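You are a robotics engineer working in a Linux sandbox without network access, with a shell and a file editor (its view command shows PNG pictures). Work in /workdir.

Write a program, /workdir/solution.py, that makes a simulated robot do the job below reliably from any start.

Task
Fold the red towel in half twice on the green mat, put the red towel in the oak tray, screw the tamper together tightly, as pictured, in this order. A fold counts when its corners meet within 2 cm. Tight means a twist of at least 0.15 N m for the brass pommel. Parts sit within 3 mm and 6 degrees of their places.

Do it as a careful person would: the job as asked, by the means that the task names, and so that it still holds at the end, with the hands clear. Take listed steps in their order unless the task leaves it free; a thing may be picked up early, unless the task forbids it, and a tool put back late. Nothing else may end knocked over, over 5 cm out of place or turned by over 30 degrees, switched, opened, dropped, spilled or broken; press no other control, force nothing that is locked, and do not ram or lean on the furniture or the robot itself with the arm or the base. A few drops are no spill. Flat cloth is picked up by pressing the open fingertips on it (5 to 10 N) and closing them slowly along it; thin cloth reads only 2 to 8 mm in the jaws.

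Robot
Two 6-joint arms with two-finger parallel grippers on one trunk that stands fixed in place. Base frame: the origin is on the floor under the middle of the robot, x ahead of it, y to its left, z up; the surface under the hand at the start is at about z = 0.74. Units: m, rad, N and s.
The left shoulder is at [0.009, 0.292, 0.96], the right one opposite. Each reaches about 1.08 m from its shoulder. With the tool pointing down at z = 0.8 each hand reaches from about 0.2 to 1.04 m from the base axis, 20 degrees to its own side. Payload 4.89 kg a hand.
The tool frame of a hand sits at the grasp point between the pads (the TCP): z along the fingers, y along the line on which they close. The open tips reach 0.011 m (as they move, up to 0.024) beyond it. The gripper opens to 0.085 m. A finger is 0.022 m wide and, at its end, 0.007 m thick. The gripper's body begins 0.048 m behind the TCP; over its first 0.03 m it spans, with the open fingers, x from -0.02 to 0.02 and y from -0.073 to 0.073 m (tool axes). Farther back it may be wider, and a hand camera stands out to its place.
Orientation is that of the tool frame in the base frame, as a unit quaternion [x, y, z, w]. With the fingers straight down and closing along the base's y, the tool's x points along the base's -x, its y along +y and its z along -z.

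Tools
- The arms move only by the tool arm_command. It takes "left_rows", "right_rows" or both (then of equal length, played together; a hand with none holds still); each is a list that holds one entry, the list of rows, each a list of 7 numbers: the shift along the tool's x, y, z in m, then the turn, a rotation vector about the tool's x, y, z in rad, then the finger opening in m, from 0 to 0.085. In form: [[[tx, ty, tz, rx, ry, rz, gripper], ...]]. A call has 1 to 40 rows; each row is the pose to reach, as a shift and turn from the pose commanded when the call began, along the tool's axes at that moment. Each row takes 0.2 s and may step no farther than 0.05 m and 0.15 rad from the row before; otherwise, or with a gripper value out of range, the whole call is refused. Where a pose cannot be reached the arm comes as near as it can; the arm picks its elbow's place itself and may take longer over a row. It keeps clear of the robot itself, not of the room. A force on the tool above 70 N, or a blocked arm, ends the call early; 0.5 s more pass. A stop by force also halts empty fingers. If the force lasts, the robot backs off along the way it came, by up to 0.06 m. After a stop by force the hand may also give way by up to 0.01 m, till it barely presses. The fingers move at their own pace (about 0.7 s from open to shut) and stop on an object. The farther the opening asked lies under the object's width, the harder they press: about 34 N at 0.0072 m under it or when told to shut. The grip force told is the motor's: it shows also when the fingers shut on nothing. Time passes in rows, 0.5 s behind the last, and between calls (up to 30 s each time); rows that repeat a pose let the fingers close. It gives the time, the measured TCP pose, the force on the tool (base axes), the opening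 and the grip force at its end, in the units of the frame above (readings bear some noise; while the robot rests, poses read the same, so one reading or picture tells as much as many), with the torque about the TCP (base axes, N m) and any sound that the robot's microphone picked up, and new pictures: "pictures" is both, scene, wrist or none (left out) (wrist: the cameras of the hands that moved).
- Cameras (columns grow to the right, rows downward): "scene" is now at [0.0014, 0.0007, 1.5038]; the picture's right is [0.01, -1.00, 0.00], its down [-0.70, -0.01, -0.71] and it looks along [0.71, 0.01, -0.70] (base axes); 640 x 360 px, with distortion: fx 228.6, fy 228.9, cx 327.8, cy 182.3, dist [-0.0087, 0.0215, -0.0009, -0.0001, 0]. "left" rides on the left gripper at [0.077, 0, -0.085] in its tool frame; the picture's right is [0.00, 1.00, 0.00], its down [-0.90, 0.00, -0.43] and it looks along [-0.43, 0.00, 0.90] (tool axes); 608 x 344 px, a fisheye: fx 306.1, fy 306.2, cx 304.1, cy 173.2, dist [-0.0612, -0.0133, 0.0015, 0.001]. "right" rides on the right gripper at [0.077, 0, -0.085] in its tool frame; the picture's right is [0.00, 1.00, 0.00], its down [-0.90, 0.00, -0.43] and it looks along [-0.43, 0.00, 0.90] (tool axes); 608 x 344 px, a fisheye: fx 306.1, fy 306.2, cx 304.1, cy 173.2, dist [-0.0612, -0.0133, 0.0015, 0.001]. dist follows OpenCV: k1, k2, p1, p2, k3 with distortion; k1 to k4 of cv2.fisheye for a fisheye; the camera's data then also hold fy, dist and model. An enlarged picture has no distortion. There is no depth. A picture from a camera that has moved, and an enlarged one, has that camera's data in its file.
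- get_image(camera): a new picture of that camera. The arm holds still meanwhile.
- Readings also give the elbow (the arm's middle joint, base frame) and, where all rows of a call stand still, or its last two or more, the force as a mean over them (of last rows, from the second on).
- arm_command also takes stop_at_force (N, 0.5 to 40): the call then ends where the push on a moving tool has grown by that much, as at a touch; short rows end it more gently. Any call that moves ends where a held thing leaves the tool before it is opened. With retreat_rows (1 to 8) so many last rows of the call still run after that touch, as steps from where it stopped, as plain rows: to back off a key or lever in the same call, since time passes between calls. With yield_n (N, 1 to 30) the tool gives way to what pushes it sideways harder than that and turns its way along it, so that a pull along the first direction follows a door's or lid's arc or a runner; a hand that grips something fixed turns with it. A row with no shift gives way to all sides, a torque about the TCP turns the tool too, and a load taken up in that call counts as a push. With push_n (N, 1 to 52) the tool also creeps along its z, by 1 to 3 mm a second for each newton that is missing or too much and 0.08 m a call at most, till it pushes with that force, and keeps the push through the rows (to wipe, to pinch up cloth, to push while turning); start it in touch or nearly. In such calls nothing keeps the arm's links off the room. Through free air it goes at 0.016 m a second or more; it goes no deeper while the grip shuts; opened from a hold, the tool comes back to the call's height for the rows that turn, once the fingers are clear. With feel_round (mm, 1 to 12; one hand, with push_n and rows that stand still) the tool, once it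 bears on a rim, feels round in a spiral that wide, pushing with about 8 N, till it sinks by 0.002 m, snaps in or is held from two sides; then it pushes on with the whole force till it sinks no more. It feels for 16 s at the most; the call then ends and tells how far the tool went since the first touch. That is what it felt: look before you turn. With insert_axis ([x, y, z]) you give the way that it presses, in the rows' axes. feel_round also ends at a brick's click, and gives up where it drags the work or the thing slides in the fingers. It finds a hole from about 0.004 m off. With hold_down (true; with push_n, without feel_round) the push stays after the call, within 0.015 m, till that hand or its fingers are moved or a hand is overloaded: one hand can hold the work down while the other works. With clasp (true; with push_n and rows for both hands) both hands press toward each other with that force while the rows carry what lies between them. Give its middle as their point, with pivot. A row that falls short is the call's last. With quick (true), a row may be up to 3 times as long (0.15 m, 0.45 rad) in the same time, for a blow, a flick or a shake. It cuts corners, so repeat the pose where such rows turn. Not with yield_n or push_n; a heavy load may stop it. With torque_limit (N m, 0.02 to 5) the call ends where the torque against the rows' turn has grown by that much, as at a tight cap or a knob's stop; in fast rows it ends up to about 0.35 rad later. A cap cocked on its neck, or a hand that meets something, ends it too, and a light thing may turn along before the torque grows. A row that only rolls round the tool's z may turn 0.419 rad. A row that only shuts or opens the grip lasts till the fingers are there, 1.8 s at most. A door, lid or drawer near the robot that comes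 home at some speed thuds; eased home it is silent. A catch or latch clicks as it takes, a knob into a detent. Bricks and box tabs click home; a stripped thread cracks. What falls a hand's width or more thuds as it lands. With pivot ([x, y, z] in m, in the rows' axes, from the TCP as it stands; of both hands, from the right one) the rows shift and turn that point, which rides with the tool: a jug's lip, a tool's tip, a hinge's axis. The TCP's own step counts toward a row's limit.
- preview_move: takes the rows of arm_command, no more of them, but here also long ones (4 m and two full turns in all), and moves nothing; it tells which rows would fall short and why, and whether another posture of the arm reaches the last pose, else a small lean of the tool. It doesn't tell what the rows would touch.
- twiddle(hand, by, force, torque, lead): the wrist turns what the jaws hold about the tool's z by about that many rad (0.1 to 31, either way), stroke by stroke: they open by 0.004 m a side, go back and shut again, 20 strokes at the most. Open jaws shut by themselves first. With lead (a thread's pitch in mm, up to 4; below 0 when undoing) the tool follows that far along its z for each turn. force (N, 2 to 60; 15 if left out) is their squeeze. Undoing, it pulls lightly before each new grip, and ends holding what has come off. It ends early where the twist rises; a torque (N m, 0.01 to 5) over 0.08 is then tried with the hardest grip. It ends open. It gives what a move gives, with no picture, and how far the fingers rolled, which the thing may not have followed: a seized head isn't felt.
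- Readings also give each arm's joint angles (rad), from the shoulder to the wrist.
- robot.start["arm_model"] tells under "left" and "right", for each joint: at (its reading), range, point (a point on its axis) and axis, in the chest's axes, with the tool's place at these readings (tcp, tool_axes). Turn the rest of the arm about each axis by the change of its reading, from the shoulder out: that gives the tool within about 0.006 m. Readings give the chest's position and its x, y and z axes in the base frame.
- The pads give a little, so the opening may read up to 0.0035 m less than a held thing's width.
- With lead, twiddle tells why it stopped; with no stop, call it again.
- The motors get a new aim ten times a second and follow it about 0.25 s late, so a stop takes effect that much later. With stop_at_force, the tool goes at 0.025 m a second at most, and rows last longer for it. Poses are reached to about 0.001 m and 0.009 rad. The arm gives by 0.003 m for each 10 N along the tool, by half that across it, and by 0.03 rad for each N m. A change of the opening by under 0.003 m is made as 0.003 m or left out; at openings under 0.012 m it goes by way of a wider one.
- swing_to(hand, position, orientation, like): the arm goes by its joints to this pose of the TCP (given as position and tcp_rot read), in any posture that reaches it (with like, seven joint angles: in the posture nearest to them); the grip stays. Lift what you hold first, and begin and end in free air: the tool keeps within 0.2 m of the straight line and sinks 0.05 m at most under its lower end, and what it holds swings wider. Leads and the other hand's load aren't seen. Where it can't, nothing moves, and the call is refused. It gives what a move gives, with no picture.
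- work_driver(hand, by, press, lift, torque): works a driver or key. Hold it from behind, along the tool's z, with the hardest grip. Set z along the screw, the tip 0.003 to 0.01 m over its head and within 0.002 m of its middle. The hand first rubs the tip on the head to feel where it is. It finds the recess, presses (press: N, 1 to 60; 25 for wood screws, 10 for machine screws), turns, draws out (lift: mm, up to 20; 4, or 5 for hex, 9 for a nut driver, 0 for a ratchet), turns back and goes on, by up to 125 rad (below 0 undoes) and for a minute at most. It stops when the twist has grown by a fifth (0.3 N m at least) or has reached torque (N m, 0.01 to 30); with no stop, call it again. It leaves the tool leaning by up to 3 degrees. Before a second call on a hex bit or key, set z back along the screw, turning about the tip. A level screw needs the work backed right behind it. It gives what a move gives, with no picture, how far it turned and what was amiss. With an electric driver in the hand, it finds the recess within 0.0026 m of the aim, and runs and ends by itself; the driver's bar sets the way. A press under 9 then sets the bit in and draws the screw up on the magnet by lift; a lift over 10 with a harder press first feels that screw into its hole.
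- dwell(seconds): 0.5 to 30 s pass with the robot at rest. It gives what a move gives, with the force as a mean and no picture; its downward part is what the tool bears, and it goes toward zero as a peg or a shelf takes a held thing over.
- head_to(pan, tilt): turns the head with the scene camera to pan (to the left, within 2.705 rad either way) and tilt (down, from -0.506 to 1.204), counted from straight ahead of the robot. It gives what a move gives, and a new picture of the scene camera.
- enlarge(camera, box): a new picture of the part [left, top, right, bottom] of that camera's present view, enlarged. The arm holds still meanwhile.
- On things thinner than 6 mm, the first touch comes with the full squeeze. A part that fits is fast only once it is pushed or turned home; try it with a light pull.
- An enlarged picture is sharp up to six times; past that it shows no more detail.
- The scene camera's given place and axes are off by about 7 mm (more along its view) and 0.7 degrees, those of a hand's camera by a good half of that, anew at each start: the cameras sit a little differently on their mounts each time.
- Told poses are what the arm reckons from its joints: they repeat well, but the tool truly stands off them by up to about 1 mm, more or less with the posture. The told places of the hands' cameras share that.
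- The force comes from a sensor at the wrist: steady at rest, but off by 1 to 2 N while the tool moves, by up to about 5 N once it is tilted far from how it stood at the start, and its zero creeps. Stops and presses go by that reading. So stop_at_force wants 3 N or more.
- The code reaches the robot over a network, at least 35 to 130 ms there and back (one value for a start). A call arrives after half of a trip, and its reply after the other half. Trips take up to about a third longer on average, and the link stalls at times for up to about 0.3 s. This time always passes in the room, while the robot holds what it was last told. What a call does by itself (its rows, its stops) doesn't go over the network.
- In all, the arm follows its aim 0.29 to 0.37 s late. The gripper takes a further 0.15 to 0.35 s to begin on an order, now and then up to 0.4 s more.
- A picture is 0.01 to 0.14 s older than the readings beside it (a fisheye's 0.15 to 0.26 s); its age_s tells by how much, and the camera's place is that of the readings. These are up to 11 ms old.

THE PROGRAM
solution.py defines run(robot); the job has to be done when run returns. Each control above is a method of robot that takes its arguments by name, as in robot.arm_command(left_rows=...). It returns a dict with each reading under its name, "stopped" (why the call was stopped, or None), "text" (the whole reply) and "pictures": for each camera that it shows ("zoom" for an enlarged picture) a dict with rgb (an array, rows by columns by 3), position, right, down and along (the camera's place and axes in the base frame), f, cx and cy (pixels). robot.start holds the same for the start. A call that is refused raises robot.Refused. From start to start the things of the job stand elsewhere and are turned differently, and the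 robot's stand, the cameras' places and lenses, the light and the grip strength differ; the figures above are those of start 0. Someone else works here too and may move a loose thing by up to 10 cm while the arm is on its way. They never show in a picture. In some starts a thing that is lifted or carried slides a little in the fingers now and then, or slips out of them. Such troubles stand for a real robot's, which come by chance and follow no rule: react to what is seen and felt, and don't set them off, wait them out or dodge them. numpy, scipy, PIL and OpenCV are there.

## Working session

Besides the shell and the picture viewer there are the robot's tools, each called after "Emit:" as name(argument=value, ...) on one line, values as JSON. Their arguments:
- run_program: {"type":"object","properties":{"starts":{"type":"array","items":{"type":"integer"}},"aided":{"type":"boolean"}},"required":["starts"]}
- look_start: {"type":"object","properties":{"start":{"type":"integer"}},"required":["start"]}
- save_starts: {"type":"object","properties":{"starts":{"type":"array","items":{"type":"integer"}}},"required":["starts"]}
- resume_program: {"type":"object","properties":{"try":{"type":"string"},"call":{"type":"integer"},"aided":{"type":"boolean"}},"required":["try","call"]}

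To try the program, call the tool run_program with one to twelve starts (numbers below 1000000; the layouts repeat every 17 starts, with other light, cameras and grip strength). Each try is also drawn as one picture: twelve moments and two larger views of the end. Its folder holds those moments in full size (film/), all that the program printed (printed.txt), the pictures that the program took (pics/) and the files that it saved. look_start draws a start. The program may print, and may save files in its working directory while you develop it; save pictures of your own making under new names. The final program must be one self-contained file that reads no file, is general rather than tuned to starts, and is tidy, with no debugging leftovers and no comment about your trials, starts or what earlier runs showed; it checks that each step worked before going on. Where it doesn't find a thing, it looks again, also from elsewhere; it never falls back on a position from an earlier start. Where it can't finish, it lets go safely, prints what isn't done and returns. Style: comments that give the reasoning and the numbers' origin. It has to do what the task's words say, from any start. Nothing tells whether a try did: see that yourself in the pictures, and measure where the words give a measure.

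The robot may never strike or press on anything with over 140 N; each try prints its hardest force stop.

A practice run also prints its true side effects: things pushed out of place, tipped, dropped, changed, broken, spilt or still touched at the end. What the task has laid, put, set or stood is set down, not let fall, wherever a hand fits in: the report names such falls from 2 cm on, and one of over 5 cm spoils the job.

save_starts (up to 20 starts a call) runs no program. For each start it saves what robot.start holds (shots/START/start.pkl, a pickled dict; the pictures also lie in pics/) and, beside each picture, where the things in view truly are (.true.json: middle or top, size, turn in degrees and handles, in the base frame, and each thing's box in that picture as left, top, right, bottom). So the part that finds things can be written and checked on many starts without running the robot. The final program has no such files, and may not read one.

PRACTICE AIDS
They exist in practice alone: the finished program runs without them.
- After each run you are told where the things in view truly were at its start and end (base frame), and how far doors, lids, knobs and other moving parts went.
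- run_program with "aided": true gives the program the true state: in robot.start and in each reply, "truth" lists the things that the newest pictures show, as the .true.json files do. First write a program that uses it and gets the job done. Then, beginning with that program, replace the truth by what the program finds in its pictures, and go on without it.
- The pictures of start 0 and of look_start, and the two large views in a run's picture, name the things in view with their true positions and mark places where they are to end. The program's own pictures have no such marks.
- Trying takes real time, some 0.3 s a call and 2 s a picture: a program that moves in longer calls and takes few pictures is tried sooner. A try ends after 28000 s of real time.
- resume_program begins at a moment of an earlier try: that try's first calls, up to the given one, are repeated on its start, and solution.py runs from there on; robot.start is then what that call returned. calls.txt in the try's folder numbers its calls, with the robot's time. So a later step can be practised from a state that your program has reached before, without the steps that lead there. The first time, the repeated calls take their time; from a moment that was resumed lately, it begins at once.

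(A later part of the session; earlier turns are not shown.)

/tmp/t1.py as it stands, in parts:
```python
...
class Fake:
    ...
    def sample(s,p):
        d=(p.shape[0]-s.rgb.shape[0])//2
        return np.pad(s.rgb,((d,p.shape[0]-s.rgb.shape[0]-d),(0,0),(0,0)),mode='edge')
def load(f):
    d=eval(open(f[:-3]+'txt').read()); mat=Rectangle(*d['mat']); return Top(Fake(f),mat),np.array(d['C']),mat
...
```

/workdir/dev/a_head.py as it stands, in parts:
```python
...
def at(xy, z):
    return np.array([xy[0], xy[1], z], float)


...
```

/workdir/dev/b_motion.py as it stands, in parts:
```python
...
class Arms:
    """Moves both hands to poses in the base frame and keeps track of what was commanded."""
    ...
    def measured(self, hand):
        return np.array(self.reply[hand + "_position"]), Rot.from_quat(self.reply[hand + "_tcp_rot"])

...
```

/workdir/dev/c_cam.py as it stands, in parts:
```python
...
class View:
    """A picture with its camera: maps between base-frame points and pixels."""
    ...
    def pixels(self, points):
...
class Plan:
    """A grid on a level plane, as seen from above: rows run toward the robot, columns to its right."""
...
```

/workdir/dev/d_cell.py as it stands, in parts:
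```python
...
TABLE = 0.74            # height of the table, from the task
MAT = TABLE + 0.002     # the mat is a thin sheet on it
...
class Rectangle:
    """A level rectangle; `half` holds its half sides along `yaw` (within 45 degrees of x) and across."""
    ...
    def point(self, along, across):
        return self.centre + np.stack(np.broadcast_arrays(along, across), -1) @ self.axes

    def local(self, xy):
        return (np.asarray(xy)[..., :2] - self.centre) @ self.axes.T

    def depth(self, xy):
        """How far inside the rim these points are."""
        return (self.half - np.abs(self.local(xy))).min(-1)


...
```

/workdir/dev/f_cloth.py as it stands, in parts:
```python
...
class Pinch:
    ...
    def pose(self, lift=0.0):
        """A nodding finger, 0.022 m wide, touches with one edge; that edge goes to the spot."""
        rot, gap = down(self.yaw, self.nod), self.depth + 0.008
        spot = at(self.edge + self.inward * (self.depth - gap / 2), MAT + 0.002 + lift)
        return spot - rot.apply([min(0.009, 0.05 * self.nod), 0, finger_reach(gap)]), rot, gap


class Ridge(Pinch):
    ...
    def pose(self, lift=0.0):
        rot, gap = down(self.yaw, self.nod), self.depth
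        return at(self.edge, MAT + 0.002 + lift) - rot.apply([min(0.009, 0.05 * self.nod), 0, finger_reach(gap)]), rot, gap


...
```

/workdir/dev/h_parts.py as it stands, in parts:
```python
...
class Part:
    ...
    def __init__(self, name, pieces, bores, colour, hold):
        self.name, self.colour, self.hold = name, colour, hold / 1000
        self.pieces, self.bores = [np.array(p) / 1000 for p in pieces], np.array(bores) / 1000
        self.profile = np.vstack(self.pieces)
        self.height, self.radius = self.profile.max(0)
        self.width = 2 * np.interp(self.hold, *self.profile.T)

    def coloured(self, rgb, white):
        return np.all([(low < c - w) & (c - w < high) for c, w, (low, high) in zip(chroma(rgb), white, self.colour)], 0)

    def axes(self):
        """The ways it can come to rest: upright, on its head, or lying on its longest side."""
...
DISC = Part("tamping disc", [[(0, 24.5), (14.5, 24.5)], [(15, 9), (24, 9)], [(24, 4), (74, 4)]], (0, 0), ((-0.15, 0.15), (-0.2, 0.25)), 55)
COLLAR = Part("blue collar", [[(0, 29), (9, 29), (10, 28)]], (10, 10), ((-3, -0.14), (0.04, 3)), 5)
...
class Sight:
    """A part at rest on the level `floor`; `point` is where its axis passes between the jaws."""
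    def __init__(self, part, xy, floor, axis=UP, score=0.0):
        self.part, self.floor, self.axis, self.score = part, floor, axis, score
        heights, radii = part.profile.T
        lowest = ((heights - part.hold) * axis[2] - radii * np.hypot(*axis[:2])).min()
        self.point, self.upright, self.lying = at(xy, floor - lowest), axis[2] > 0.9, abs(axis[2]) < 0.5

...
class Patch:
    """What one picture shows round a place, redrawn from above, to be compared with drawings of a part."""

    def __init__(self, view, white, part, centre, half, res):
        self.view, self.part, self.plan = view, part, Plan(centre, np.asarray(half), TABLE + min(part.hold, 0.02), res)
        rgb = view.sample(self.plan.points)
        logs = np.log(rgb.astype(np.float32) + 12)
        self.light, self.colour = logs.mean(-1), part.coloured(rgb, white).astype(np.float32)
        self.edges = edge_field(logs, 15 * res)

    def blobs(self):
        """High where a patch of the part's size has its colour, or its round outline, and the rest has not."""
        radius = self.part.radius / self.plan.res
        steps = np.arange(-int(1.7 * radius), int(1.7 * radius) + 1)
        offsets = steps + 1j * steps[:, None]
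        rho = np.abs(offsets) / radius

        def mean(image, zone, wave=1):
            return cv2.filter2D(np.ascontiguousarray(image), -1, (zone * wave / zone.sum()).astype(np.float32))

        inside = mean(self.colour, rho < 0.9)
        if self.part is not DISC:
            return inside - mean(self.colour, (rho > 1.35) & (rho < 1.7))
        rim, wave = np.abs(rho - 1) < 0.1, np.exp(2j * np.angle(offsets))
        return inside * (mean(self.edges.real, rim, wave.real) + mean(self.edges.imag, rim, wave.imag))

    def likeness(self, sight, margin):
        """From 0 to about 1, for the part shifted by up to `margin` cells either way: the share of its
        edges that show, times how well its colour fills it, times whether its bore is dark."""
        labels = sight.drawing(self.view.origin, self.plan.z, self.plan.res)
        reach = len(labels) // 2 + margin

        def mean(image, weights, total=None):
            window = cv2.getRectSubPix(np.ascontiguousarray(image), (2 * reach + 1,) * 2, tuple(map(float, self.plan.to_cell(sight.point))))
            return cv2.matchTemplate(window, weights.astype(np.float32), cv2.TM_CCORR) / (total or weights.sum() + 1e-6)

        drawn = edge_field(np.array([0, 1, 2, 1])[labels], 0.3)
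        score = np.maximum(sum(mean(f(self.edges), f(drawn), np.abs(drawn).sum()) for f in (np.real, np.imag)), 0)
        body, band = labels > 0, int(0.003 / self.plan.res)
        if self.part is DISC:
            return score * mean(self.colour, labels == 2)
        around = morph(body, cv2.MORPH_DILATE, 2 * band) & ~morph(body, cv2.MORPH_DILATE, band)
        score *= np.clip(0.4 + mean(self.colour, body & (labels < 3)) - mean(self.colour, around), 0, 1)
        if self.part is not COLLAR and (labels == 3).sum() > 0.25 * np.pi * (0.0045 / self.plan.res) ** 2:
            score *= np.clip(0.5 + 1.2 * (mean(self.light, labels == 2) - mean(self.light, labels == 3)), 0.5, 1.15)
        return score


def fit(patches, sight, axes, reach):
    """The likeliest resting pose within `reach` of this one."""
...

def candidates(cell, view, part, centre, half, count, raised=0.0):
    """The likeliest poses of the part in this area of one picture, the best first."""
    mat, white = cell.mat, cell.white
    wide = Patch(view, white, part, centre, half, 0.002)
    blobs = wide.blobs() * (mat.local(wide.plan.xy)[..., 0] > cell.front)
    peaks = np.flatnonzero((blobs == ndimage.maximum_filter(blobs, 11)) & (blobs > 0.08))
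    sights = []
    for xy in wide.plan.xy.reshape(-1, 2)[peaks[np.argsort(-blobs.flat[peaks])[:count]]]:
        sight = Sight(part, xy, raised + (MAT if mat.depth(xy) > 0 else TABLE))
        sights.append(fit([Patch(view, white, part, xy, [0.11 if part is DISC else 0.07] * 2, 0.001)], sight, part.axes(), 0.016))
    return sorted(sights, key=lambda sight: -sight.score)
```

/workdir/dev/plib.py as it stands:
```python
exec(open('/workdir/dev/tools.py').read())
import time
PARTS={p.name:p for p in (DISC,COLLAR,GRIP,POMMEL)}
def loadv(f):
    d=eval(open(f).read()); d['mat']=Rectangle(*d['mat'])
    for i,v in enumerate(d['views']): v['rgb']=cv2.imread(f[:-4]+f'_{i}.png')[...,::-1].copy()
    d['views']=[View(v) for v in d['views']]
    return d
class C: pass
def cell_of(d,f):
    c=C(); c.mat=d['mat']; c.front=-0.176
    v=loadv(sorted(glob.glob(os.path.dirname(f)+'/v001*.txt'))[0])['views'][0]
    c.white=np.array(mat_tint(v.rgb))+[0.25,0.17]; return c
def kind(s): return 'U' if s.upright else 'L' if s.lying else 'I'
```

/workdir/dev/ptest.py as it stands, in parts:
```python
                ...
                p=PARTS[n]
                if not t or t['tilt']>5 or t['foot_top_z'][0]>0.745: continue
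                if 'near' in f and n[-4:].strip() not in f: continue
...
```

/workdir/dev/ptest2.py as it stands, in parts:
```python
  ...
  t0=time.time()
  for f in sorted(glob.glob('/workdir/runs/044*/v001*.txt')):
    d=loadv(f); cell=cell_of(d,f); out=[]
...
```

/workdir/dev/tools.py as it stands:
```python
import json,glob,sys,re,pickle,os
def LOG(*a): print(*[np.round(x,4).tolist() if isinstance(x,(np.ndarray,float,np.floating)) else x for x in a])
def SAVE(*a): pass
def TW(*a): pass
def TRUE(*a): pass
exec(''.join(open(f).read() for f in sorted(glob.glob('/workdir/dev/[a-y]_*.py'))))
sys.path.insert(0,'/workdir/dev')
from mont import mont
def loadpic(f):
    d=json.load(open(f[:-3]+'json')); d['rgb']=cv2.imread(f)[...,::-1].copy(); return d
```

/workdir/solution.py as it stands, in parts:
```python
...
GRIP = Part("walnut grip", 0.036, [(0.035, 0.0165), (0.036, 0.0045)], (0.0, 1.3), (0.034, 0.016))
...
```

View /workdir/m.png

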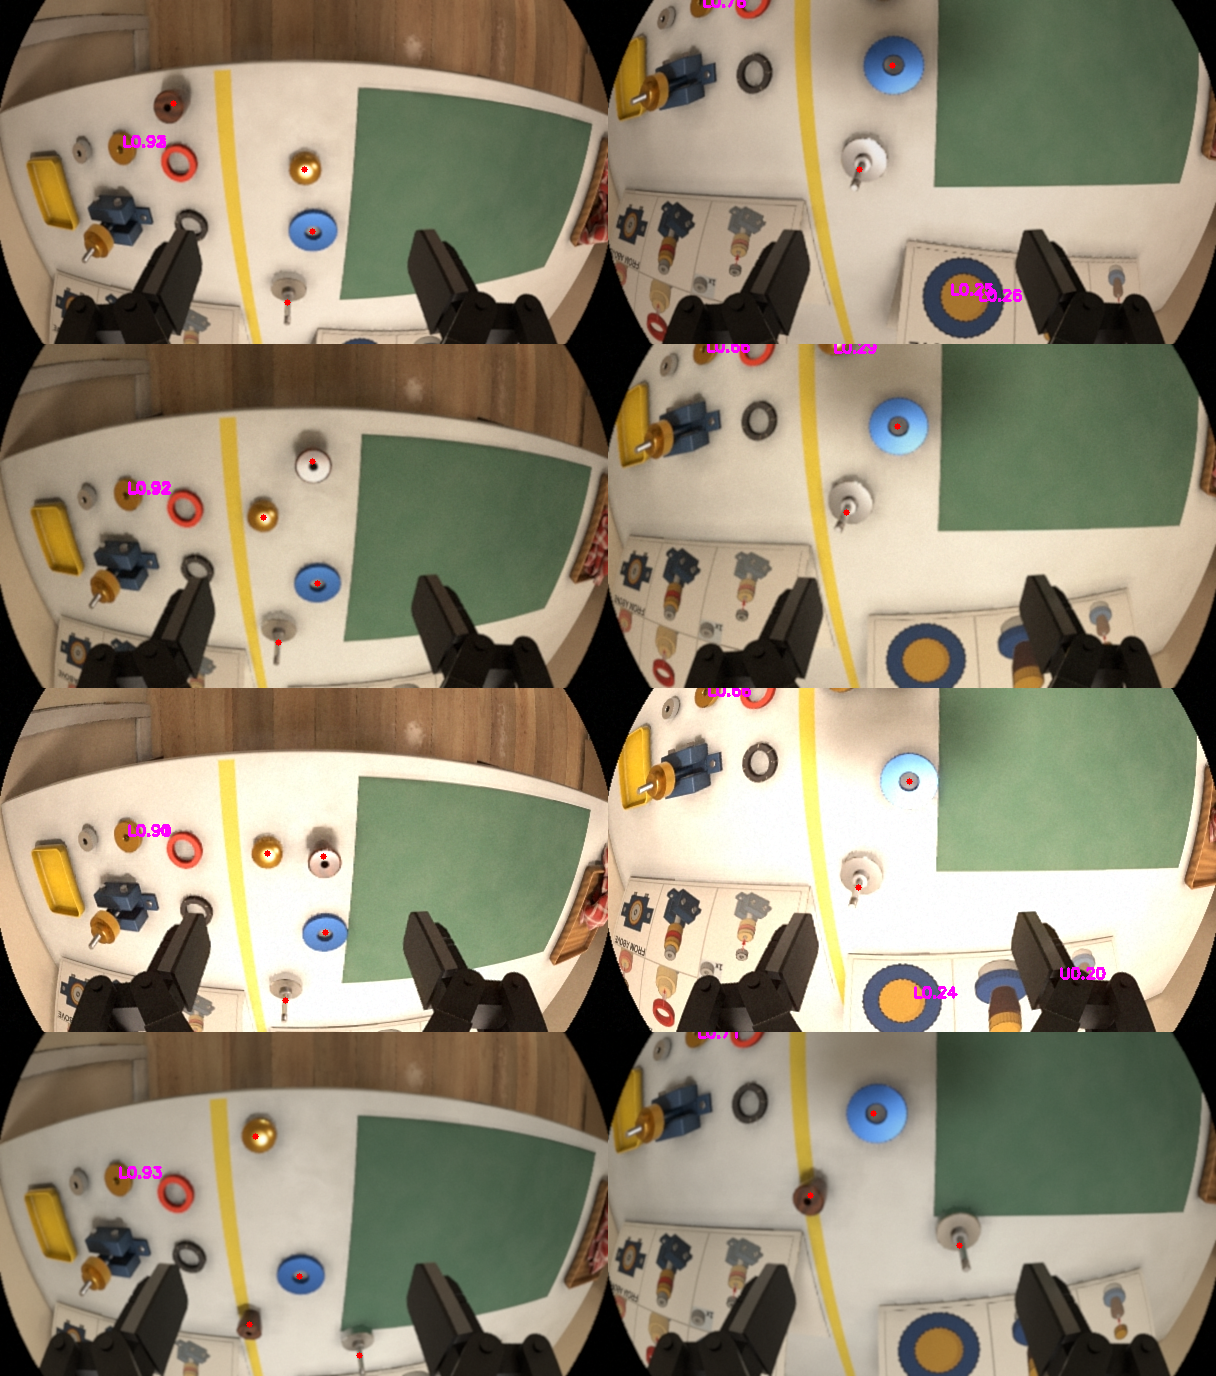

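```bash
cd /workdir; grep -h -n "= Part(" runs/044_start102/solution.py; grep -h "nod" runs/044*/log.txt | awk '{print $2,$(NF-2),$NF}' | sort | awk '$3>0.2' | tr '\n' ';'; echo; grep -h "STOP\|TROUBLE\|NOT" runs/044*/log.txt | cut -c1-220 | head -30; cat dev/f_cloth.py
```

```text
1047:DISC = Part("tamping disc", 0.074, [(0.015, 0.024), (0.024, 0.009)], (-0.25, 0.45), (0.008, 0.04), stud=0.004)
1048:COLLAR = Part("blue collar", 0.010, [(0.010, 0.0285), (0.010, 0.010)], (-3.0, -0.15), (0.058, 0.003))
1049:GRIP = Part("walnut grip", 0.036, [(0.035, 0.0165), (0.036, 0.0045)], (0.0, 1.3), (0.034, 0.016))
1050:POMMEL = Part("brass pommel", 0.018, [(0.012, 0.017)], (0.8, 4.0), (0.034, 0.003))
collar 0.176 0.25;collar 0.265 0.3;disc 0.137 0.4;pommel 0.24 0.5;
[283s/354] rolled [745, -61, 831] w 34.0 Fz 0.2 Tz -0.1 pommel [0, 0, -19] 91 tilt 0 g disc [0, 0, -52] 177 tilt 0 STOP stopped in row 9 (right hand): the torque grew by the amount asked; the commanded pose is now the me
TROUBLE the tamping disc was not gripped
NOT SEATED
NOT SEATED
NOT SEATED
[122s/163] over [695, -148, 859] w 9.9 Fz -0.4 Tz 0.0 collar [0, -3, -112] 61 tilt 0 g disc [-11, 71, -80] -140 tilt 0 STOP stopped in row 5 (right hand): the held thing left the tool; the commanded pose is now the measu
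TROUBLE the blue collar slipped in the fingers
[298s/326] rolled [697, -15, 830] w 32.4 Fz 0.2 Tz 0.01 pommel [0, -1, -18] -71 tilt 0 g disc [0, -1, -51] -167 tilt 0 STOP stopped in row 9 (right hand): the torque grew by the amount asked; the commanded pose is now th
TROUBLE the tamping disc was not gripped
[287s/330] rolled [745, -65, 831] w 34.0 Fz 1.9 Tz -0.09 pommel [0, 0, -19] 53 tilt 0 g disc [0, 0, -52] 136 tilt 0 STOP stopped in row 7 (right hand): the torque grew by the amount asked; the commanded pose is now the m
NOT SEATED
TROUBLE the walnut grip was not gripped
TROUBLE the blue collar was not gripped


# ---------------------------------------------------------------------------- handling cloth

TIP = 0.024     # the shut fingertips lie this far beyond the TCP


def fingertips(arms, hand):
    return arms.pos[hand] + arms.rot[hand].apply([0, 0, TIP])


def span(arms):
    return np.linalg.norm(fingertips(arms, "left") - fingertips(arms, "right"))


def tip_pose(arms, hand, point, yaw, gap=None, lean=0.0):
    """The pose that puts the fingertips at this point."""
    rot = arms.leaning(hand, np.asarray(point) + TIP * UP, yaw, lean)
    return point - rot.apply([0, 0, TIP]), rot, gap


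def finger_reach(gap):
    """How far the tips lie beyond the TCP: 0.011 m open, 0.024 m shut, on an arc in between."""
    return TIP - 0.013 * (gap / 0.085) ** 2.3


class Pinch:
    """How a hand takes an edge of cloth: one finger `depth` inside it and one just beyond it,
    closing along `inward`, with the camera turned toward `away` as far as that allows."""

    def __init__(self, arms, hand, tip, away, depth):
        self.hand, self.edge, self.depth, self.cost, self.pins = hand, tip.xy, depth, np.inf, 1
        choices = []
        for skew, flip, nod in itertools.product(np.arange(-1.2, 1.21, 0.2), (0, np.pi), np.arange(0, 0.7, 0.07)):
            yaw = -SIDE[hand] * 0.8 + wrap(heading(tip.inward) + np.pi / 2 + skew + flip + SIDE[hand] * 0.8)
            if abs(yaw + SIDE[hand] * 0.8) < 2.5:
                choices.append((2 * abs(skew) + 2 * nod + 0.3 * (1 + bearing(yaw) @ away) ** 2, yaw, nod, skew))
        for cost, self.yaw, self.nod, skew in sorted(choices):
            self.inward = bearing(heading(tip.inward) + skew)
            if all(arms.model[hand].reaches(*self.pose(lift)[:2], bend) for lift, bend in ((0, 0.3), (0.09, 0.15))):
                self.cost = cost
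                break

    def pose(self, lift=0.0):
        """A nodding finger, 0.022 m wide, touches with one edge; that edge goes to the spot."""
        rot, gap = down(self.yaw, self.nod), self.depth + 0.008
        spot = at(self.edge + self.inward * (self.depth - gap / 2), MAT + 0.002 + lift)
        return spot - rot.apply([min(0.009, 0.05 * self.nod), 0, finger_reach(gap)]), rot, gap


class Ridge(Pinch):
    """Both fingers on the cloth, shutting evenly on a ridge that rises at the tip."""

    def __init__(self, *args):
        super().__init__(*args)
        self.pins = 0

    def pose(self, lift=0.0):
        rot, gap = down(self.yaw, self.nod), self.depth
        return at(self.edge, MAT + 0.002 + lift) - rot.apply([min(0.009, 0.05 * self.nod), 0, finger_reach(gap)]), rot, gap


def holds(arms, hand, least=0.0006):
    """One layer reads 1.5 mm in the jaws, a hem that is barely caught 1 mm, empty jaws under 0.4 mm."""
    return arms.width(hand) > least


def gather(arms, pinches):
    """Presses the open tips on with 7 N and shuts them slowly. The hand moves along as they shut, so
    that the inner finger pins the cloth and the outer one gathers the edge against it."""
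    arms.follow({p.hand: p.pose(0.002) for p in pinches}, settle=1)
    TW(arms, 'down')
    paths = {}
    for p in pinches:
        gap = arms.gap[p.hand]
        steps = np.linspace(gap, 0.014, 5)[1:]
        asked = np.r_[[gap] * 4, steps, 0, 0, 0]
        reached = np.r_[[gap] * 5, steps, 0.007, 0.003]     # the fingers lag by a row
        paths[p.hand] = [(arms.pos[p.hand] + at(p.pins * p.inward * (gap - r) / 2, 0), arms.rot[p.hand], g)
                         for g, r in zip(asked, reached)]
    arms.play(paths, push_n=7)
    TW(arms, 'shut')
    arms.follow({p.hand: (arms.pos[p.hand] + 0.015 * UP, None, 0) for p in pinches}, settle=1)
    TW(arms, 'up')


def pinch(cell, pinches):
    """Looks again from above each spot, since the towel may have been moved. The camera stands beside
    the closing line, so a raised edge gives no parallax along it."""
    arms = cell.arms
    reply = arms.arrive({p.hand: p.pose(0.09) for p in pinches}, settle=2, pictures="wrist")
    if not reply:
        return False
    for p in pinches:
        top = Top(cell.view(p.hand, reply["pictures"][p.hand]), cell.mat)
        seen = top.tip_near(p.edge)
        LOG('  refine', p.hand, p.edge, seen, 'yaw', p.yaw, 'nod', p.nod); SAVE('hover', top.rgb)
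        if seen is None:
            return False
        p.edge = seen
    return catch(arms, pinches)


def catch(arms, pinches):
    """A miss, or a hem barely caught, is tried again a little deeper."""
    empty = list(pinches)
    for _ in range(4):
        gather(arms, empty)
        empty = [p for p in empty if not holds(arms, p.hand, 0.00135)]
        if not empty:
            return True
        for p in empty:
            p.depth += 0.004
        arms.follow({p.hand: p.pose(0.025) for p in empty}, settle=2)
    let_go(arms, [p.hand for p in pinches])
    return False


def carry(arms, *waypoints, **options):
    """Moves hands that hold cloth, and checks that they still do."""
    reply = arms.follow(*waypoints, **options)
    if reply["stopped"] or not all(holds(arms, h) for h in waypoints[0]):
        TW(arms, 'SLIP')
        raise Mishap("the towel slipped out of the fingers")
    return reply


def let_go(arms, hands):
    arms.follow({h: (None, None, 0.025) for h in hands}, settle=1)
    arms.follow({h: (arms.pos[h] + 0.07 * UP, None, None) for h in hands})


def abreast(cell, along, half, height, across=0.012):
    """Both hands side by side over the mat, jaws in the plane of the cloth, cameras outward."""
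    return {h: tip_pose(cell.arms, h, at(cell.mat.point(along, across + SIDE[h] * half), MAT + height),
                        cell.mat.yaw - SIDE[h] * np.pi / 2) for h in HANDS}


def hanging_length(cell, picture):
    """How far the towel hangs below the fingertips, by the head's picture."""
    arms = cell.arms
    left, right = (fingertips(arms, h) for h in HANDS)
    drop = np.arange(0, 0.45, 0.003)
    points = (left + right) / 2 + np.arange(-0.25, 0.25, 0.003)[:, None] * unit(right - left) - drop[:, None, None] * UP
    view = View(picture)
    sheet = view.sample(points)
    red = red_cloth(sheet, mat_tint(View(cell.robot.start["pictures"]["scene"]).rgb))[0]
    red = largest(morph(red, cv2.MORPH_CLOSE, 4))
    SAVE('sheet', np.hstack([sheet, sheet * red[..., None]]))
    return drop[red.any(1)].max() if red.any() else 0.0


def spread_between(cell, pinches):
    """Lifts the towel by two points, draws it taut, and drags it over the table's front edge
    onto the mat: whatever hangs is pulled out straight and lands with its corners trailing."""
    arms, mat = cell.arms, cell.mat
    ends = {p.hand: p for p in pinches}
    middle, line = (ends["left"].xy + ends["right"].xy) / 2, ends["left"].xy - ends["right"].xy
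    half, angle, goal = np.linalg.norm(line) / 2 - 0.003, wrap(heading(line) - mat.yaw - np.pi / 2), mat.point(-0.06, 0.012)
    path = []
    for k, height in ((0.1, 0.12), (0.4, 0.24), (0.7, 0.32), (1.0, 0.36)):
        way = bearing(mat.yaw + np.pi / 2 + (1 - k) * angle)
        path.append({h: tip_pose(arms, h, at(middle + k * (goal - middle) + SIDE[h] * half * way, MAT + height),
                                 p.yaw + k * (mat.yaw - SIDE[h] * np.pi / 2 - p.yaw)) for h, p in ends.items()})
    arms.follow(*path, settle=1)
    TW(arms, 'lifted')
    reply = arms.follow({h: (arms.pos[h] + at(SIDE[h] * (0.225 - half) * mat.axes[1], 0), None, None) for h in HANDS},
                        step=0.005, stop_at_force=3, pictures="scene")
    TW(arms, 'taut')
    span = np.linalg.norm(fingertips(arms, "left") - fingertips(arms, "right"))
    if not reply["stopped"]:
        lay_from_one(cell, max(HANDS, key=arms.width))
        return None
    length = hanging_length(cell, reply["pictures"]["scene"])
    LOG('span', span, 'length', length)
    SAVE('hang', cell.robot.enlarge(camera='scene', box=[240, 40, 420, 220])['pictures']['zoom']['rgb'])
    half = min(span / 2 - 0.002, mat.half[1] - 0.022)
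    end = min(-mat.half[0] + 0.025 + length, mat.half[0] - 0.025)
    extra = max(length - 0.26, 0)
    path = [abreast(cell, cell.front - 0.04, half, min(length + 0.05, 0.36)), abreast(cell, cell.front - 0.04, half, 0.14),
            abreast(cell, cell.front + 0.05, half, 0.05)]
    if extra:
        path += [abreast(cell, end, half, 0.05 + 1.5 * extra), abreast(cell, end - 0.04, half, 0.03)]
    else:
        path += [abreast(cell, end - 0.06, half, 0.02)]
    arms.follow(*path, abreast(cell, end, half, 0.01), step=0.04)
    TW(arms, 'laid')
    let_go(arms, HANDS)
    return span


def lay_from_one(cell, hand):
    """Drags the towel across the mat from one hand, so that its lowest corner trails."""
    arms, mat, side, other = cell.arms, cell.mat, SIDE[hand], OTHER[hand]
    LOG('one hand', hand)
    arms.follow({hand: tip_pose(arms, hand, at(mat.point(-0.03, -side * 0.12), MAT + 0.44), 0),
                 other: arms.pose(other, at(mat.point(-0.06, -side * 0.42), MAT + 0.3), 0)}, settle=3)
    arms.follow(*[{hand: tip_pose(arms, hand, at(mat.point(-0.03, side * across), MAT + height), 0)}
                  for across, height in ((-0.06, 0.36), (0.15, 0.12), (0.13, 0.04), (0.15, 0.015))], step=0.035)
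    let_go(arms, [hand])


def flat_corners(top):
    """The towel's rectangle if it lies open and smooth, else None."""
    box = Rectangle.around(top.outline())
    LOG('box', box.half * 2, box.yaw, 'area', top.area / (LONG * SHORT), 'fill', top.area / (4 * box.half.prod()))
    return box if top.area > 0.93 * LONG * SHORT and top.area > 0.92 * 4 * box.half.prod() else None


def choose_pair(cell, top, random):
    tips, weave, ranked = top.tips(), top.weave(), []
    AID(cell, tips)
    for a, b in itertools.combinations(tips, 2):
        apart = np.linalg.norm(a.xy - b.xy)
        if apart > 0.15:
            hem = top.runs_along(weave, a.xy, b.xy)
            score = a.corner + b.corner + 2 * min(apart, LONG) / LONG + 2 * np.clip(hem / 0.5, 0, 1) ** 2 * np.clip((apart - 0.25) / 0.06, 0, 1)
            ranked.append((score + random.uniform(0, 0.2), a, b, hem))
    for score, a, b, hem in sorted(ranked, key=lambda r: -r[0]):
        choices = []
        for left, right in ((a, b), (b, a)):
            way = unit(left.xy - right.xy)
            if way[1] > -0.3:
                pinches = [Pinch(cell.arms, h, tip, SIDE[h] * way, *((0.008, 0.035) if tip.corner > 0.5 else (0.016, 0.05)))
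                           for h, tip in zip(HANDS, (left, right))]
                choices.append((sum(p.cost for p in pinches) - way[1], pinches))
        cost, pinches = min(choices, key=lambda c: c[0])
        if np.isfinite(cost):
            LOG('pair', a.xy, b.xy, a.corner, b.corner, 'hem', hem, 'score', score, 'cost', cost, [round(p.yaw, 2) for p in pinches])
            MARK(top, tips, pinches)
            return pinches
    return None


def spread(cell, random):
    for _ in range(5):
        top = look_down(cell)
        box = flat_corners(top)
        if box:
            return top, box
        pinches = choose_pair(cell, top, random)
        if pinches:
            pinch(cell, pinches)
            spread_between(cell, pinches)
        else:
            tip = max(top.tips(), key=lambda t: t.corner - t.angle)
            hand = "left" if tip.xy[1] > 0 else "right"
            pinch(cell, [Pinch(cell.arms, hand, tip, np.array([-1, 0]), 0.016, 0.05)])
            lay_from_one(cell, hand)
    raise Trouble("the towel does not lie open")


def iron(arms, pinches):
    """Lays curled corners flat: the inner finger pins the cloth, and the outer one, tilted 3 mm clear
    of it, sweeps outward over the corner as the jaws open."""
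    def pose(p, gap, lift):
        rot = Rot.from_rotvec(0.003 / (gap + 0.007) * np.array([-p.inward[1], p.inward[0], 0])) * down(p.yaw, p.nod)
        spot = at(p.edge + p.inward * (0.045 - gap / 2), MAT + 0.003 + lift)
        return spot - rot.apply([min(0.009, 0.05 * p.nod), 0, finger_reach(gap)]), rot, gap

    asked = np.r_[[0.013] * 4, np.arange(0.019, 0.056, 0.006), 0.055, 0.055]
    if arms.arrive({p.hand: pose(p, asked[0], 0.05) for p in pinches}):
        arms.follow({p.hand: pose(p, asked[0], 0.002) for p in pinches}, settle=1)
        arms.play({p.hand: [pose(p, reached, 0.002)[:2] + (gap,) for gap, reached in zip(asked, np.r_[asked[0], asked])]
                   for p in pinches}, push_n=5)
        arms.follow({p.hand: (arms.pos[p.hand] + 0.04 * UP, None, None) for p in pinches})
        TW(arms, 'ironed')
```

```bash
cd /workdir; python3 - <<'EOF'
import json,glob,numpy as np
for n in range(17):
    T={}
    for f in glob.glob(f'shots/{n}/**/*.true.json',recursive=True):
        d=json.load(open(f))
        for t in (d if isinstance(d,list) else d.get('things',d)): T[t['name']]=t
    m=np.array(T['green mat'].get('centre',T['green mat'].get('top')))
    print(n,np.round(m[:2],3),*[ (k.split()[-1],np.round((np.array(T[k]['centre'])-m)[:2],2).tolist()) for k in ('tamping disc','blue levelling collar','walnut tamper grip','brass pommel') if k in T])
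EOF
```

```text
0 [ 0.795 -0.045] ('disc', [0.11, -0.29]) ('collar', [0.02, -0.26]) ('grip', [-0.14, -0.4]) ('pommel', [-0.06, -0.27])
1 [0.845 0.005] ('disc', [-0.03, -0.33]) ('collar', [0.07, -0.23]) ('grip', [0.09, -0.34]) ('pommel', [-0.12, -0.24])
2 [0.845 0.005] ('disc', [0.11, -0.31]) ('collar', [0.03, -0.26]) ('grip', [-0.12, -0.26]) ('pommel', [-0.06, -0.32])
3 [ 0.745 -0.095] ('disc', [0.31, -0.24]) ('collar', [-0.09, -0.26]) ('grip', [0.08, -0.38]) ('pommel', [0.01, -0.27])
4 [ 0.795 -0.045] ('disc', [0.15, -0.3]) ('collar', [0.05, -0.24]) ('grip', [-0.07, -0.25]) ('pommel', [-0.07, -0.31])
5 [0.745 0.005] ('disc', [0.16, -0.19]) ('collar', [0.04, -0.27]) ('grip', [0.12, -0.34]) ('pommel', [-0.13, -0.31])
6 [0.845 0.005] ('disc', [0.2, -0.29]) ('collar', [0.04, -0.3]) ('grip', [-0.12, -0.26]) ('pommel', [-0.08, -0.34])
7 [0.745 0.005] ('disc', [-0.09, -0.24]) ('collar', [0.25, -0.17]) ('grip', [0.1, -0.3]) ('pommel', [-0.15, -0.35])
8 [0.745 0.005] ('disc', [0.17, -0.29]) ('collar', [0.01, -0.32]) ('grip', [0.09, -0.27]) ('pommel', [-0.07, -0.24])
9 [0.745 0.005] ('disc', [0.19, -0.2]) ('collar', [0.03, -0.31]) ('grip', [-0.09, -0.28]) ('pommel', [0.3, -0.18])
10 [0.845 0.005] ('disc', [0.13, -0.31]) ('collar', [0.03, -0.31]) ('grip', [-0.06, -0.33]) ('pommel', [-0.09, -0.27])
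11 [ 0.795 -0.045] ('disc', [0.1, -0.31]) ('collar', [0.16, -0.08]) ('grip', [-0.01, -0.26]) ('pommel', [-0.11, -0.29])
12 [ 0.745 -0.045] ('disc', [-0.12, -0.31]) ('collar', [0.26, -0.21]) ('grip', [0.13, -0.3]) ('pommel', [0.0, -0.28])
13 [ 0.745 -0.095] ('disc', [0.17, -0.26]) ('collar', [-0.04, -0.28]) ('grip', [0.09, -0.29]) ('pommel', [-0.14, -0.34])
14 [0.745 0.005] ('disc', [0.16, -0.27]) ('collar', [0.02, -0.28]) ('grip', [-0.06, -0.28]) ('pommel', [0.11, -0.35])
15 [0.745 0.005] ('disc', [-0.03, -0.32]) ('collar', [0.06, -0.28]) ('grip', [0.19, -0.08]) ('pommel', [0.15, -0.26])
16 [ 0.745 -0.095] ('disc', [0.1, -0.24]) ('collar', [0.2, -0.3]) ('grip', [-0.09, -0.23]) ('pommel', [0.0, -0.29])
```

```bash
cd /workdir/dev; python3 - <<'EOF'
s=open('h_parts.py').read()
i=s.index('def candidates(')
s=s[:i]+'''def in_sight(view, point):
    """Whether this point lies well inside the picture and clear of the open fingers in its lower third."""
    col, row = view.pixels(point) - view.centre
    return abs(col) < 265 and -150 < row < (135 if abs(col) < 75 else 35)


def sightings(cell, views, part, centre, half, axes, raised=0.0):
    """The likeliest poses of the part in this area, the best first. Each is judged in all the pictures
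    that show it: a flat brass washer or a drawing on a card passes for a part from one side only."""
    mat, places, sights = cell.mat, [], []
    for view in views:
        wide = Patch(view, cell.white, part, centre, half, 0.002, raised)
        blobs = wide.blobs() * (mat.local(wide.plan.xy)[..., 0] > cell.front)
        for _ in range(5):
            xy = wide.plan.xy.reshape(-1, 2)[cv2.GaussianBlur(blobs, (0, 0), 2).argmax()]
            blobs[np.linalg.norm(wide.plan.xy - xy, axis=-1) < 0.03] = 0
            if all(np.linalg.norm(xy - known) > 0.01 for known in places):
                places.append(xy)
    for xy in places:
        sight = Sight(part, xy, raised + (MAT if mat.depth(xy) > 0 else TABLE))
        patches = [Patch(view, cell.white, part, xy, [0.13 if part is DISC else 0.08] * 2, 0.001, raised)
                   for view in views if in_sight(view, at(xy, sight.floor + 0.01))]
        if patches:
            sights.append(fit(patches, sight, axes, 0.016))
    return sorted(sights, key=lambda sight: -sight.score)
'''
s=s.replace('''    def __init__(self, view, white, part, centre, half, res):
        self.view, self.part, self.plan = view, part, Plan(centre, np.asarray(half), TABLE + min(part.hold, 0.02), res)''','''    def __init__(self, view, white, part, centre, half, res, raised):
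        self.view, self.part = view, part
        self.plan = Plan(centre, np.asarray(half), TABLE + raised + min(part.hold, 0.02), res)''')
open('h_parts.py','w').write(s)
EOF
cat > ptest3.py <<'EOF'
exec(open('/workdir/dev/plib.py').read())
t0=time.time()
def rep(ss,t):
    e=[np.linalg.norm(s.point[:2]-t['centre'][:2]) for s in ss]
    good=[(s,x) for s,x in zip(ss,e) if x<0.012]; bad=[s for s,x in zip(ss,e) if x>0.025]
    return (f'{kind(good[0][0])}{good[0][0].score:.2f} e{good[0][1]*1000:.1f}' if good else '  -       ')+'/'+(f'{kind(bad[0])}{bad[0].score:.2f}' if bad else '  -  ')
for f in sorted(glob.glob('/workdir/runs/044*/v001*.txt')):
    d=loadv(f); cell=cell_of(d,f); out=[]
    for n,t in d['truth'].items():
        out.append(n[-4:]+' '+rep(sightings(cell,d['views'],PARTS[n],cell.mat.point(0.1,-0.15),np.array([0.3,0.38]),PARTS[n].axes()),t))
    print(f[-22:-19],' | '.join(out))
print(time.time()-t0)
for n,p in PARTS.items():
  print(n)
  for f in sorted(glob.glob(f'/workdir/runs/044*/v*{n[-4:].strip()}_near.txt')):
    d=loadv(f); cell=cell_of(d,f); t=d['truth'][n]; raised=0.015 if p is COLLAR and t['centre'][2]>0.755 else 0
    if p is not COLLAR and t['foot_top_z'][0]>0.75: continue
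    print(f[23:26],('R' if raised else '')+(f"T{t['tilt']}" if t['tilt']>5 else ''),rep(sightings(cell,d['views'],p,np.array(t['centre'][:2]),np.array([0.12,0.12]),p.axes(),raised),t),end=' | ')
  print()
EOF
python3 ptest3.py
```

```text
102 disc U0.65 e1.2/U0.42 | llar U0.90 e1.0/U0.18 | grip U0.90 e1.0/L0.22 | mmel U0.85 e2.9/L0.92
104 disc U0.63 e1.6/U0.48 | llar U0.90 e1.3/U0.15 | grip L0.55 e2.0/L0.24 | mmel U0.85 e2.5/L0.92
106 disc U0.61 e1.8/U0.34 | llar U0.75 e1.0/U0.15 | grip   -       /L0.19 | mmel U0.82 e1.9/L0.91
107 disc U0.58 e2.3/U0.40 | llar U0.89 e2.9/U0.19 | grip U0.77 e3.8/L0.29 | mmel U0.89 e3.7/L0.93
108 disc U0.71 e3.2/U0.46 | llar U0.91 e3.1/U0.19 | grip U0.57 e2.3/L0.32 | mmel U0.83 e3.2/L0.92
109 disc U0.51 e1.9/U0.44 | llar U0.90 e2.9/U0.18 | grip U0.95 e1.7/L0.05 | mmel U0.86 e3.2/L0.93
111 disc U0.66 e1.7/U0.38 | llar U0.90 e1.9/U0.21 | grip   -       /L0.20 | mmel U0.93 e0.9/L0.92
112 disc U0.52 e1.9/U0.34 | llar U0.84 e1.9/U0.17 | grip U0.85 e1.9/L0.07 | mmel U0.67 e3.3/L0.92
113 disc U0.58 e0.9/U0.35 | llar U0.81 e0.5/U0.18 | grip U0.78 e0.8/L0.21 | mmel U0.81 e0.9/L0.93
114 disc U0.62 e1.9/U0.43 | llar U0.89 e1.5/U0.21 | grip U0.90 e1.7/L0.02 | mmel U0.90 e1.9/L0.90
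117 disc U0.52 e0.5/U0.38 | llar U0.86 e0.9/U0.18 | grip   -       /L0.05 | mmel U0.80 e1.7/L0.93
118 disc U0.56 e2.6/U0.35 | llar U0.91 e0.8/U0.18 | grip U0.41 e1.5/L0.34 | mmel U0.85 e0.7/L0.88
14.467456817626953
tamping disc
102  U0.59 e2.2/U0.28 | 102  U0.82 e1.4/  -   | 102  U0.81 e1.4/  -   | 104  U0.56 e1.0/U0.32 | 106  U0.41 e1.0/U0.23 | 106  U0.76 e1.0/  -   | 106  U0.75 e1.0/  -   | 107  U0.54 e3.0/U0.25 | 107  U0.82 e2.2/  -   | 107  U0.80 e1.0/  -   | 108  U0.62 e3.0/U0.17 | 108  U0.85 e2.8/  -   | 108  U0.85 e3.6/  -   | 109  U0.54 e1.0/U0.17 | 109  U0.80 e2.0/  -   | 109  U0.82 e1.4/U0.08 | 111  U0.48 e1.4/U0.26 | 111  U0.76 e2.2/  -   | 111  U0.77 e2.2/  -   | 112    -       /U0.23 | 113  U0.44 e3.0/U0.39 | 113  U0.75 e2.2/  -   | 113  U0.74 e2.2/  -   | 114  U0.70 e1.0/U0.18 | 114  U0.64 e1.0/U0.13 | 114  U0.80 e1.4/U0.15 | 117  U0.41 e1.4/U0.38 | 117  U0.73 e1.0/  -   | 117  U0.75 e1.0/  -   | 118  U0.55 e2.8/U0.25 | 118  U0.74 e2.2/  -   | 118  U0.74 e2.2/  -   | 
blue collar
102  U0.91 e1.4/  -   | 102  U0.94 e1.4/  -   | 102 R U0.90 e1.0/  -   | 102 R U0.58 e1.0/U0.02 | 106  U0.88 e1.4/  -   | 106    -       /U0.02 | 106 R U0.83 e1.4/  -   | 107  U0.90 e2.8/  -   | 107    -       /  -   | 108  U0.91 e2.2/  -   | 108  U0.84 e2.8/  -   | 108 R U0.90 e2.8/  -   | 109  U0.91 e1.0/U0.14 | 109  U0.94 e0.0/  -   | 111  U0.90 e1.4/  -   | 111  U0.93 e1.4/  -   | 111 R U0.84 e1.4/  -   | 111 R U0.59 e1.4/U0.07 | 113  U0.84 e2.2/U0.12 | 113  U0.91 e1.4/  -   | 113 R U0.84 e1.0/  -   | 113 R U0.50 e1.0/U0.07 | 114  U0.89 e1.0/U0.07 | 114  U0.94 e1.0/  -   | 114 R U0.87 e1.0/  -   | 114 R U0.67 e0.0/U0.09 | 117  U0.89 e0.0/U0.06 | 117  U0.93 e1.0/U0.02 | 117 R U0.89 e1.0/  -   | 118  U0.86 e1.4/  -   | 
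walnut grip
102  U0.83 e1.0/L0.54 | 102  U0.82 e1.4/L0.40 | 106  U0.49 e1.0/L0.36 | 106  U0.70 e2.0/  -   | 108  L0.40 e1.0/L0.34 | 108  U0.81 e3.2/  -   | 111  U0.58 e1.0/L0.37 | 111  U0.87 e1.0/  -   | 113  L0.35 e6.7/L0.57 | 113  U0.66 e1.0/L0.35 | 114  U0.89 e1.0/L0.27 | 114  U0.91 e1.0/L0.15 | 117  U0.92 e0.0/L0.22 | 
brass pommel
102  U0.92 e2.2/L0.13 | 102  U0.89 e2.2/L0.16 | 111  U0.92 e1.0/L0.14 | 111  U0.87 e2.2/L0.16 | 113  U0.86 e1.4/L0.20 | 113  U0.84 e1.0/L0.18 | 114  U0.92 e1.0/L0.16 | 114 T180   -       /U0.24 | 
```

```bash
cd /workdir/dev; cat > ptest4.py <<'EOF'
exec(open('/workdir/dev/plib.py').read())
ims=[]
def tile(cell,v,p,xy,ss):
    P=Patch(v,cell.white,p,xy,[0.06,0.06],0.0007,0); rgb=v.sample(P.plan.points).copy()
    m=(P.colour*255).astype(np.uint8); m=np.dstack([m]*3)
    return np.vstack([rgb,m])
for s in (104,106,111,117,118):
    f=glob.glob(f'/workdir/runs/044_start{s}/v001*.txt')[0]; d=loadv(f); cell=cell_of(d,f)
    ims.append(tile(cell,d['views'][0],GRIP,np.array(d['truth']['walnut grip']['centre'][:2]),None))
for s in (102,106,108,113):
    f=sorted(glob.glob(f'/workdir/runs/044_start{s}/v*grip_near.txt'))[0]; d=loadv(f); cell=cell_of(d,f); xy=np.array(d['truth']['walnut grip']['centre'][:2])
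    ss=sightings(cell,d['views'],GRIP,xy,np.array([0.12,0.12]),GRIP.axes()); print(s,[(kind(x),round(float(x.score),2),np.round(x.point[:2]-xy,3).tolist()) for x in ss[:3]])
    ims.append(tile(cell,d['views'][0],GRIP,xy,None))
cv2.imwrite('../m.png',np.hstack(ims)[...,::-1])
EOF
python3 ptest4.py
```

```text
102 [('U', 0.83, [0.0, 0.001]), ('L', 0.54, [0.135, -0.018]), ('L', 0.38, [0.069, 0.0])]
106 [('U', 0.49, [0.001, 0.0]), ('L', 0.36, [0.004, -0.056])]
108 [('L', 0.4, [0.0, -0.001]), ('L', 0.34, [0.047, -0.134])]
113 [('L', 0.57, [0.029, -0.133]), ('L', 0.35, [-0.006, -0.003]), ('L', 0.25, [-0.074, -0.063])]
```

View /workdir/m.png

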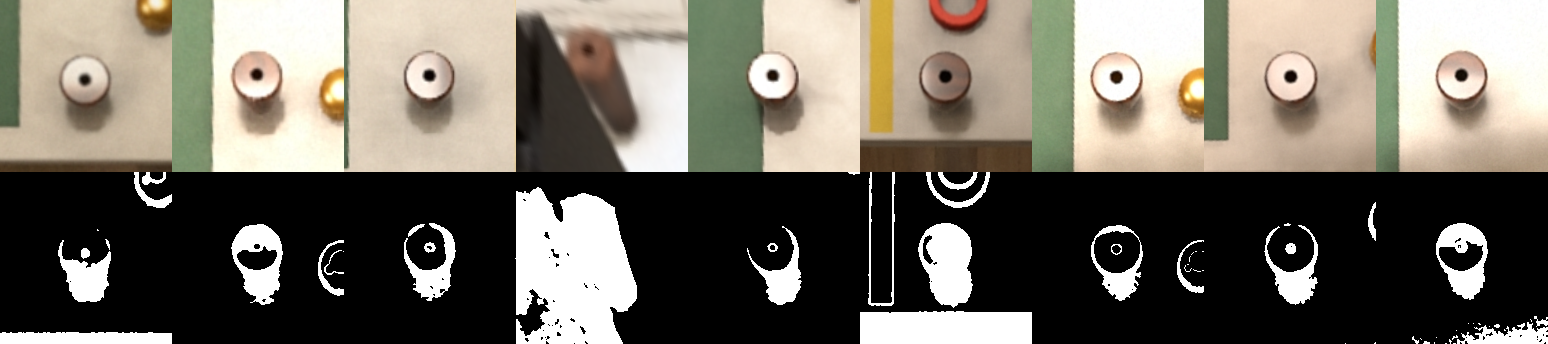

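```bash
cd /workdir/dev; python3 - <<'EOF'
s=open('h_parts.py').read()
s=s.replace('''        self.light, self.colour = logs.mean(-1), part.coloured(rgb, white).astype(np.float32)
''','''        self.light, self.colour = logs.mean(-1), part.coloured(rgb, white).astype(np.float32)
        self.glare = np.maximum(self.colour, DISC.coloured(rgb, white))
''')
s=s.replace('''        if self.part is not DISC:
            return inside - mean(self.colour, (rho > 1.35) & (rho < 1.7))
        rim, wave = np.abs(rho - 1) < 0.1, np.exp(2j * np.angle(offsets))
        return inside * (mean(self.edges.real, rim, wave.real) + mean(self.edges.imag, rim, wave.imag))
''','''        rim, wave = np.abs(rho - 1) < 0.1, np.exp(2j * np.angle(offsets))
        outline = mean(self.edges.real, rim, wave.real) + mean(self.edges.imag, rim, wave.imag)
        if self.part is DISC:
            return inside * outline
        return np.maximum(inside - mean(self.colour, (rho > 1.35) & (rho < 1.7)), outline * (self.part is GRIP))
''')
s=s.replace('''        score *= np.clip(0.4 + mean(self.colour, body & (labels < 3)) - mean(self.colour, around), 0, 1)
''','''        filled = mean(self.colour, body & (labels < 3))
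        if self.part is GRIP and not sight.lying:      # seen from above, its varnished face mirrors the lamp
            filled += mean(self.glare - self.colour, labels == 2, (body & (labels < 3)).sum())
        score *= np.clip(0.4 + filled - mean(self.colour, around), 0, 1)
''')
open('h_parts.py','w').write(s)
EOF
python3 ptest3.py | cut -c1-700 | grep -v "^102  U0.9\|^102  U0.59"
cat > cover.py <<'EOF'
exec(open('/workdir/dev/plib.py').read())
st=pickle.load(open('/workdir/shots/0/start.pkl','rb'))
class R: start=st
arms=Arms(R); pic=st['pictures']['right']; p0,r0=arms.measured('right')
def view_at(pos,rot):
    v=View(pic); v.origin=pos+rot.apply(r0.inv().apply(v.origin-p0)); v.axes=(rot*r0.inv()).apply(v.axes); return v
for mat in (Rectangle([0.745,-0.095],[.15,.215],0),Rectangle([0.845,0.005],[.15,.215],0)):
    vs=[view_at(*arms.pose('right',at(mat.point(a,c),TABLE+h))[:2]) for a,c,h in eval(sys.argv[1])]
    for a in np.arange(0.36,-0.19,-0.05): print(f'{a:5.2f}',''.join(str(sum(in_sight(v,at(mat.point(a,c),TABLE+0.01)) for v in vs)) for c in np.arange(0.24,-0.56,-0.02)))
EOF
python3 cover.py "[(-0.11,-0.3,0.26),(-0.08,-0.06,0.28),(0.1,-0.16,0.3),(0.05,-0.34,0.3)]"
```

```text
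102 disc U0.65 e1.2/U0.42 | llar U0.90 e1.0/U0.18 | grip U0.90 e1.0/L0.53 | mmel U0.85 e2.9/L0.92
104 disc U0.63 e1.6/U0.48 | llar U0.90 e1.3/U0.15 | grip U0.88 e0.7/L0.55 | mmel U0.85 e2.5/L0.92
106 disc U0.61 e1.8/U0.34 | llar U0.75 e1.0/U0.15 | grip   -       /L0.51 | mmel U0.82 e1.9/L0.91
107 disc U0.58 e2.3/U0.40 | llar U0.89 e2.9/U0.19 | grip U0.77 e3.8/L0.58 | mmel U0.89 e3.7/L0.93
108 disc U0.71 e3.2/U0.46 | llar U0.91 e3.1/U0.19 | grip U0.93 e2.3/L0.50 | mmel U0.83 e3.2/L0.92
109 disc U0.51 e1.9/U0.44 | llar U0.90 e2.9/U0.18 | grip U0.95 e1.7/L0.55 | mmel U0.86 e3.2/L0.93
111 disc U0.66 e1.7/U0.38 | llar U0.90 e1.9/U0.21 | grip   -       /L0.49 | mmel U0.93 e0.9/L0.92
112 disc U0.52 e1.9/U0.34 | llar U0.84 e1.9/U0.17 | grip U0.85 e1.9/L0.66 | mmel U0.67 e3.3/L0.92
113 disc U0.58 e0.9/U0.35 | llar U0.81 e0.5/U0.18 | grip U0.78 e0.8/L0.53 | mmel U0.81 e0.9/L0.93
114 disc U0.62 e1.9/U0.43 | llar U0.89 e1.5/U0.21 | grip U0.90 e1.7/L0.52 | mmel U0.90 e1.9/L0.90
117 disc U0.52 e0.5/U0.38 | llar U0.86 e0.9/U0.18 | grip   -       /L0.52 | mmel U0.80 e1.7/L0.93
118 disc U0.56 e2.6/U0.35 | llar U0.91 e0.8/U0.18 | grip U0.74 e1.5/L0.54 | mmel U0.85 e0.7/L0.88
18.37522840499878
tamping disc
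blue collar
walnut grip
102  U0.83 e1.0/L0.39 | 102  U0.93 e1.4/L0.40 | 106  U0.86 e0.0/L0.35 | 106  U0.91 e2.0/L0.20 | 108  U0.76 e2.0/L0.34 | 108  U0.97 e3.2/L0.19 | 111  U0.89 e1.0/L0.38 | 111  U0.90 e1.0/L0.18 | 113  U0.86 e1.4/L0.57 | 113  U0.92 e1.0/L0.35 | 114  U0.89 e1.0/L0.27 | 114  U0.92 e1.0/L0.35 | 117  U0.92 e0.0/L0.22 | 
brass pommel
 0.36 0000000000000011111111122221111111110000
 0.31 0000000000000001111111122211111111110000
 0.26 1111111112221112222222112211112222211111
 0.21 2222222223333333333333223333333333211112
 0.16 1122222222333333333333333333333332222222
 0.11 1112222222333333333332333333333332222222
 0.06 2222333333333333333333444444444443333333
 0.01 2233344444444444444444444444444444444444
-0.04 2223333333333333333333333333333333344444
-0.09 1111123333333332222222222222222222222221
-0.14 1111113222222222222222222222222222222211
 0.36 1111111111111111111111122222222222221111
 0.31 1111111111111111111111122222222222221111
 0.26 1111111112222222222222112222222222211111
 0.21 2222222223333333333333223333333333211112
 0.16 1122222222333333333333333333333332222222
 0.11 1112222222333333333332333333333332222222
 0.06 2222333222222222222222333333334443333332
 0.01 1122233333333333333333333333333333333333
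-0.04 1112223333333333333333333333333333333333
-0.09 1111123333333332222222222222222222222221
-0.14 1111113222222222222222222222222222222211
```

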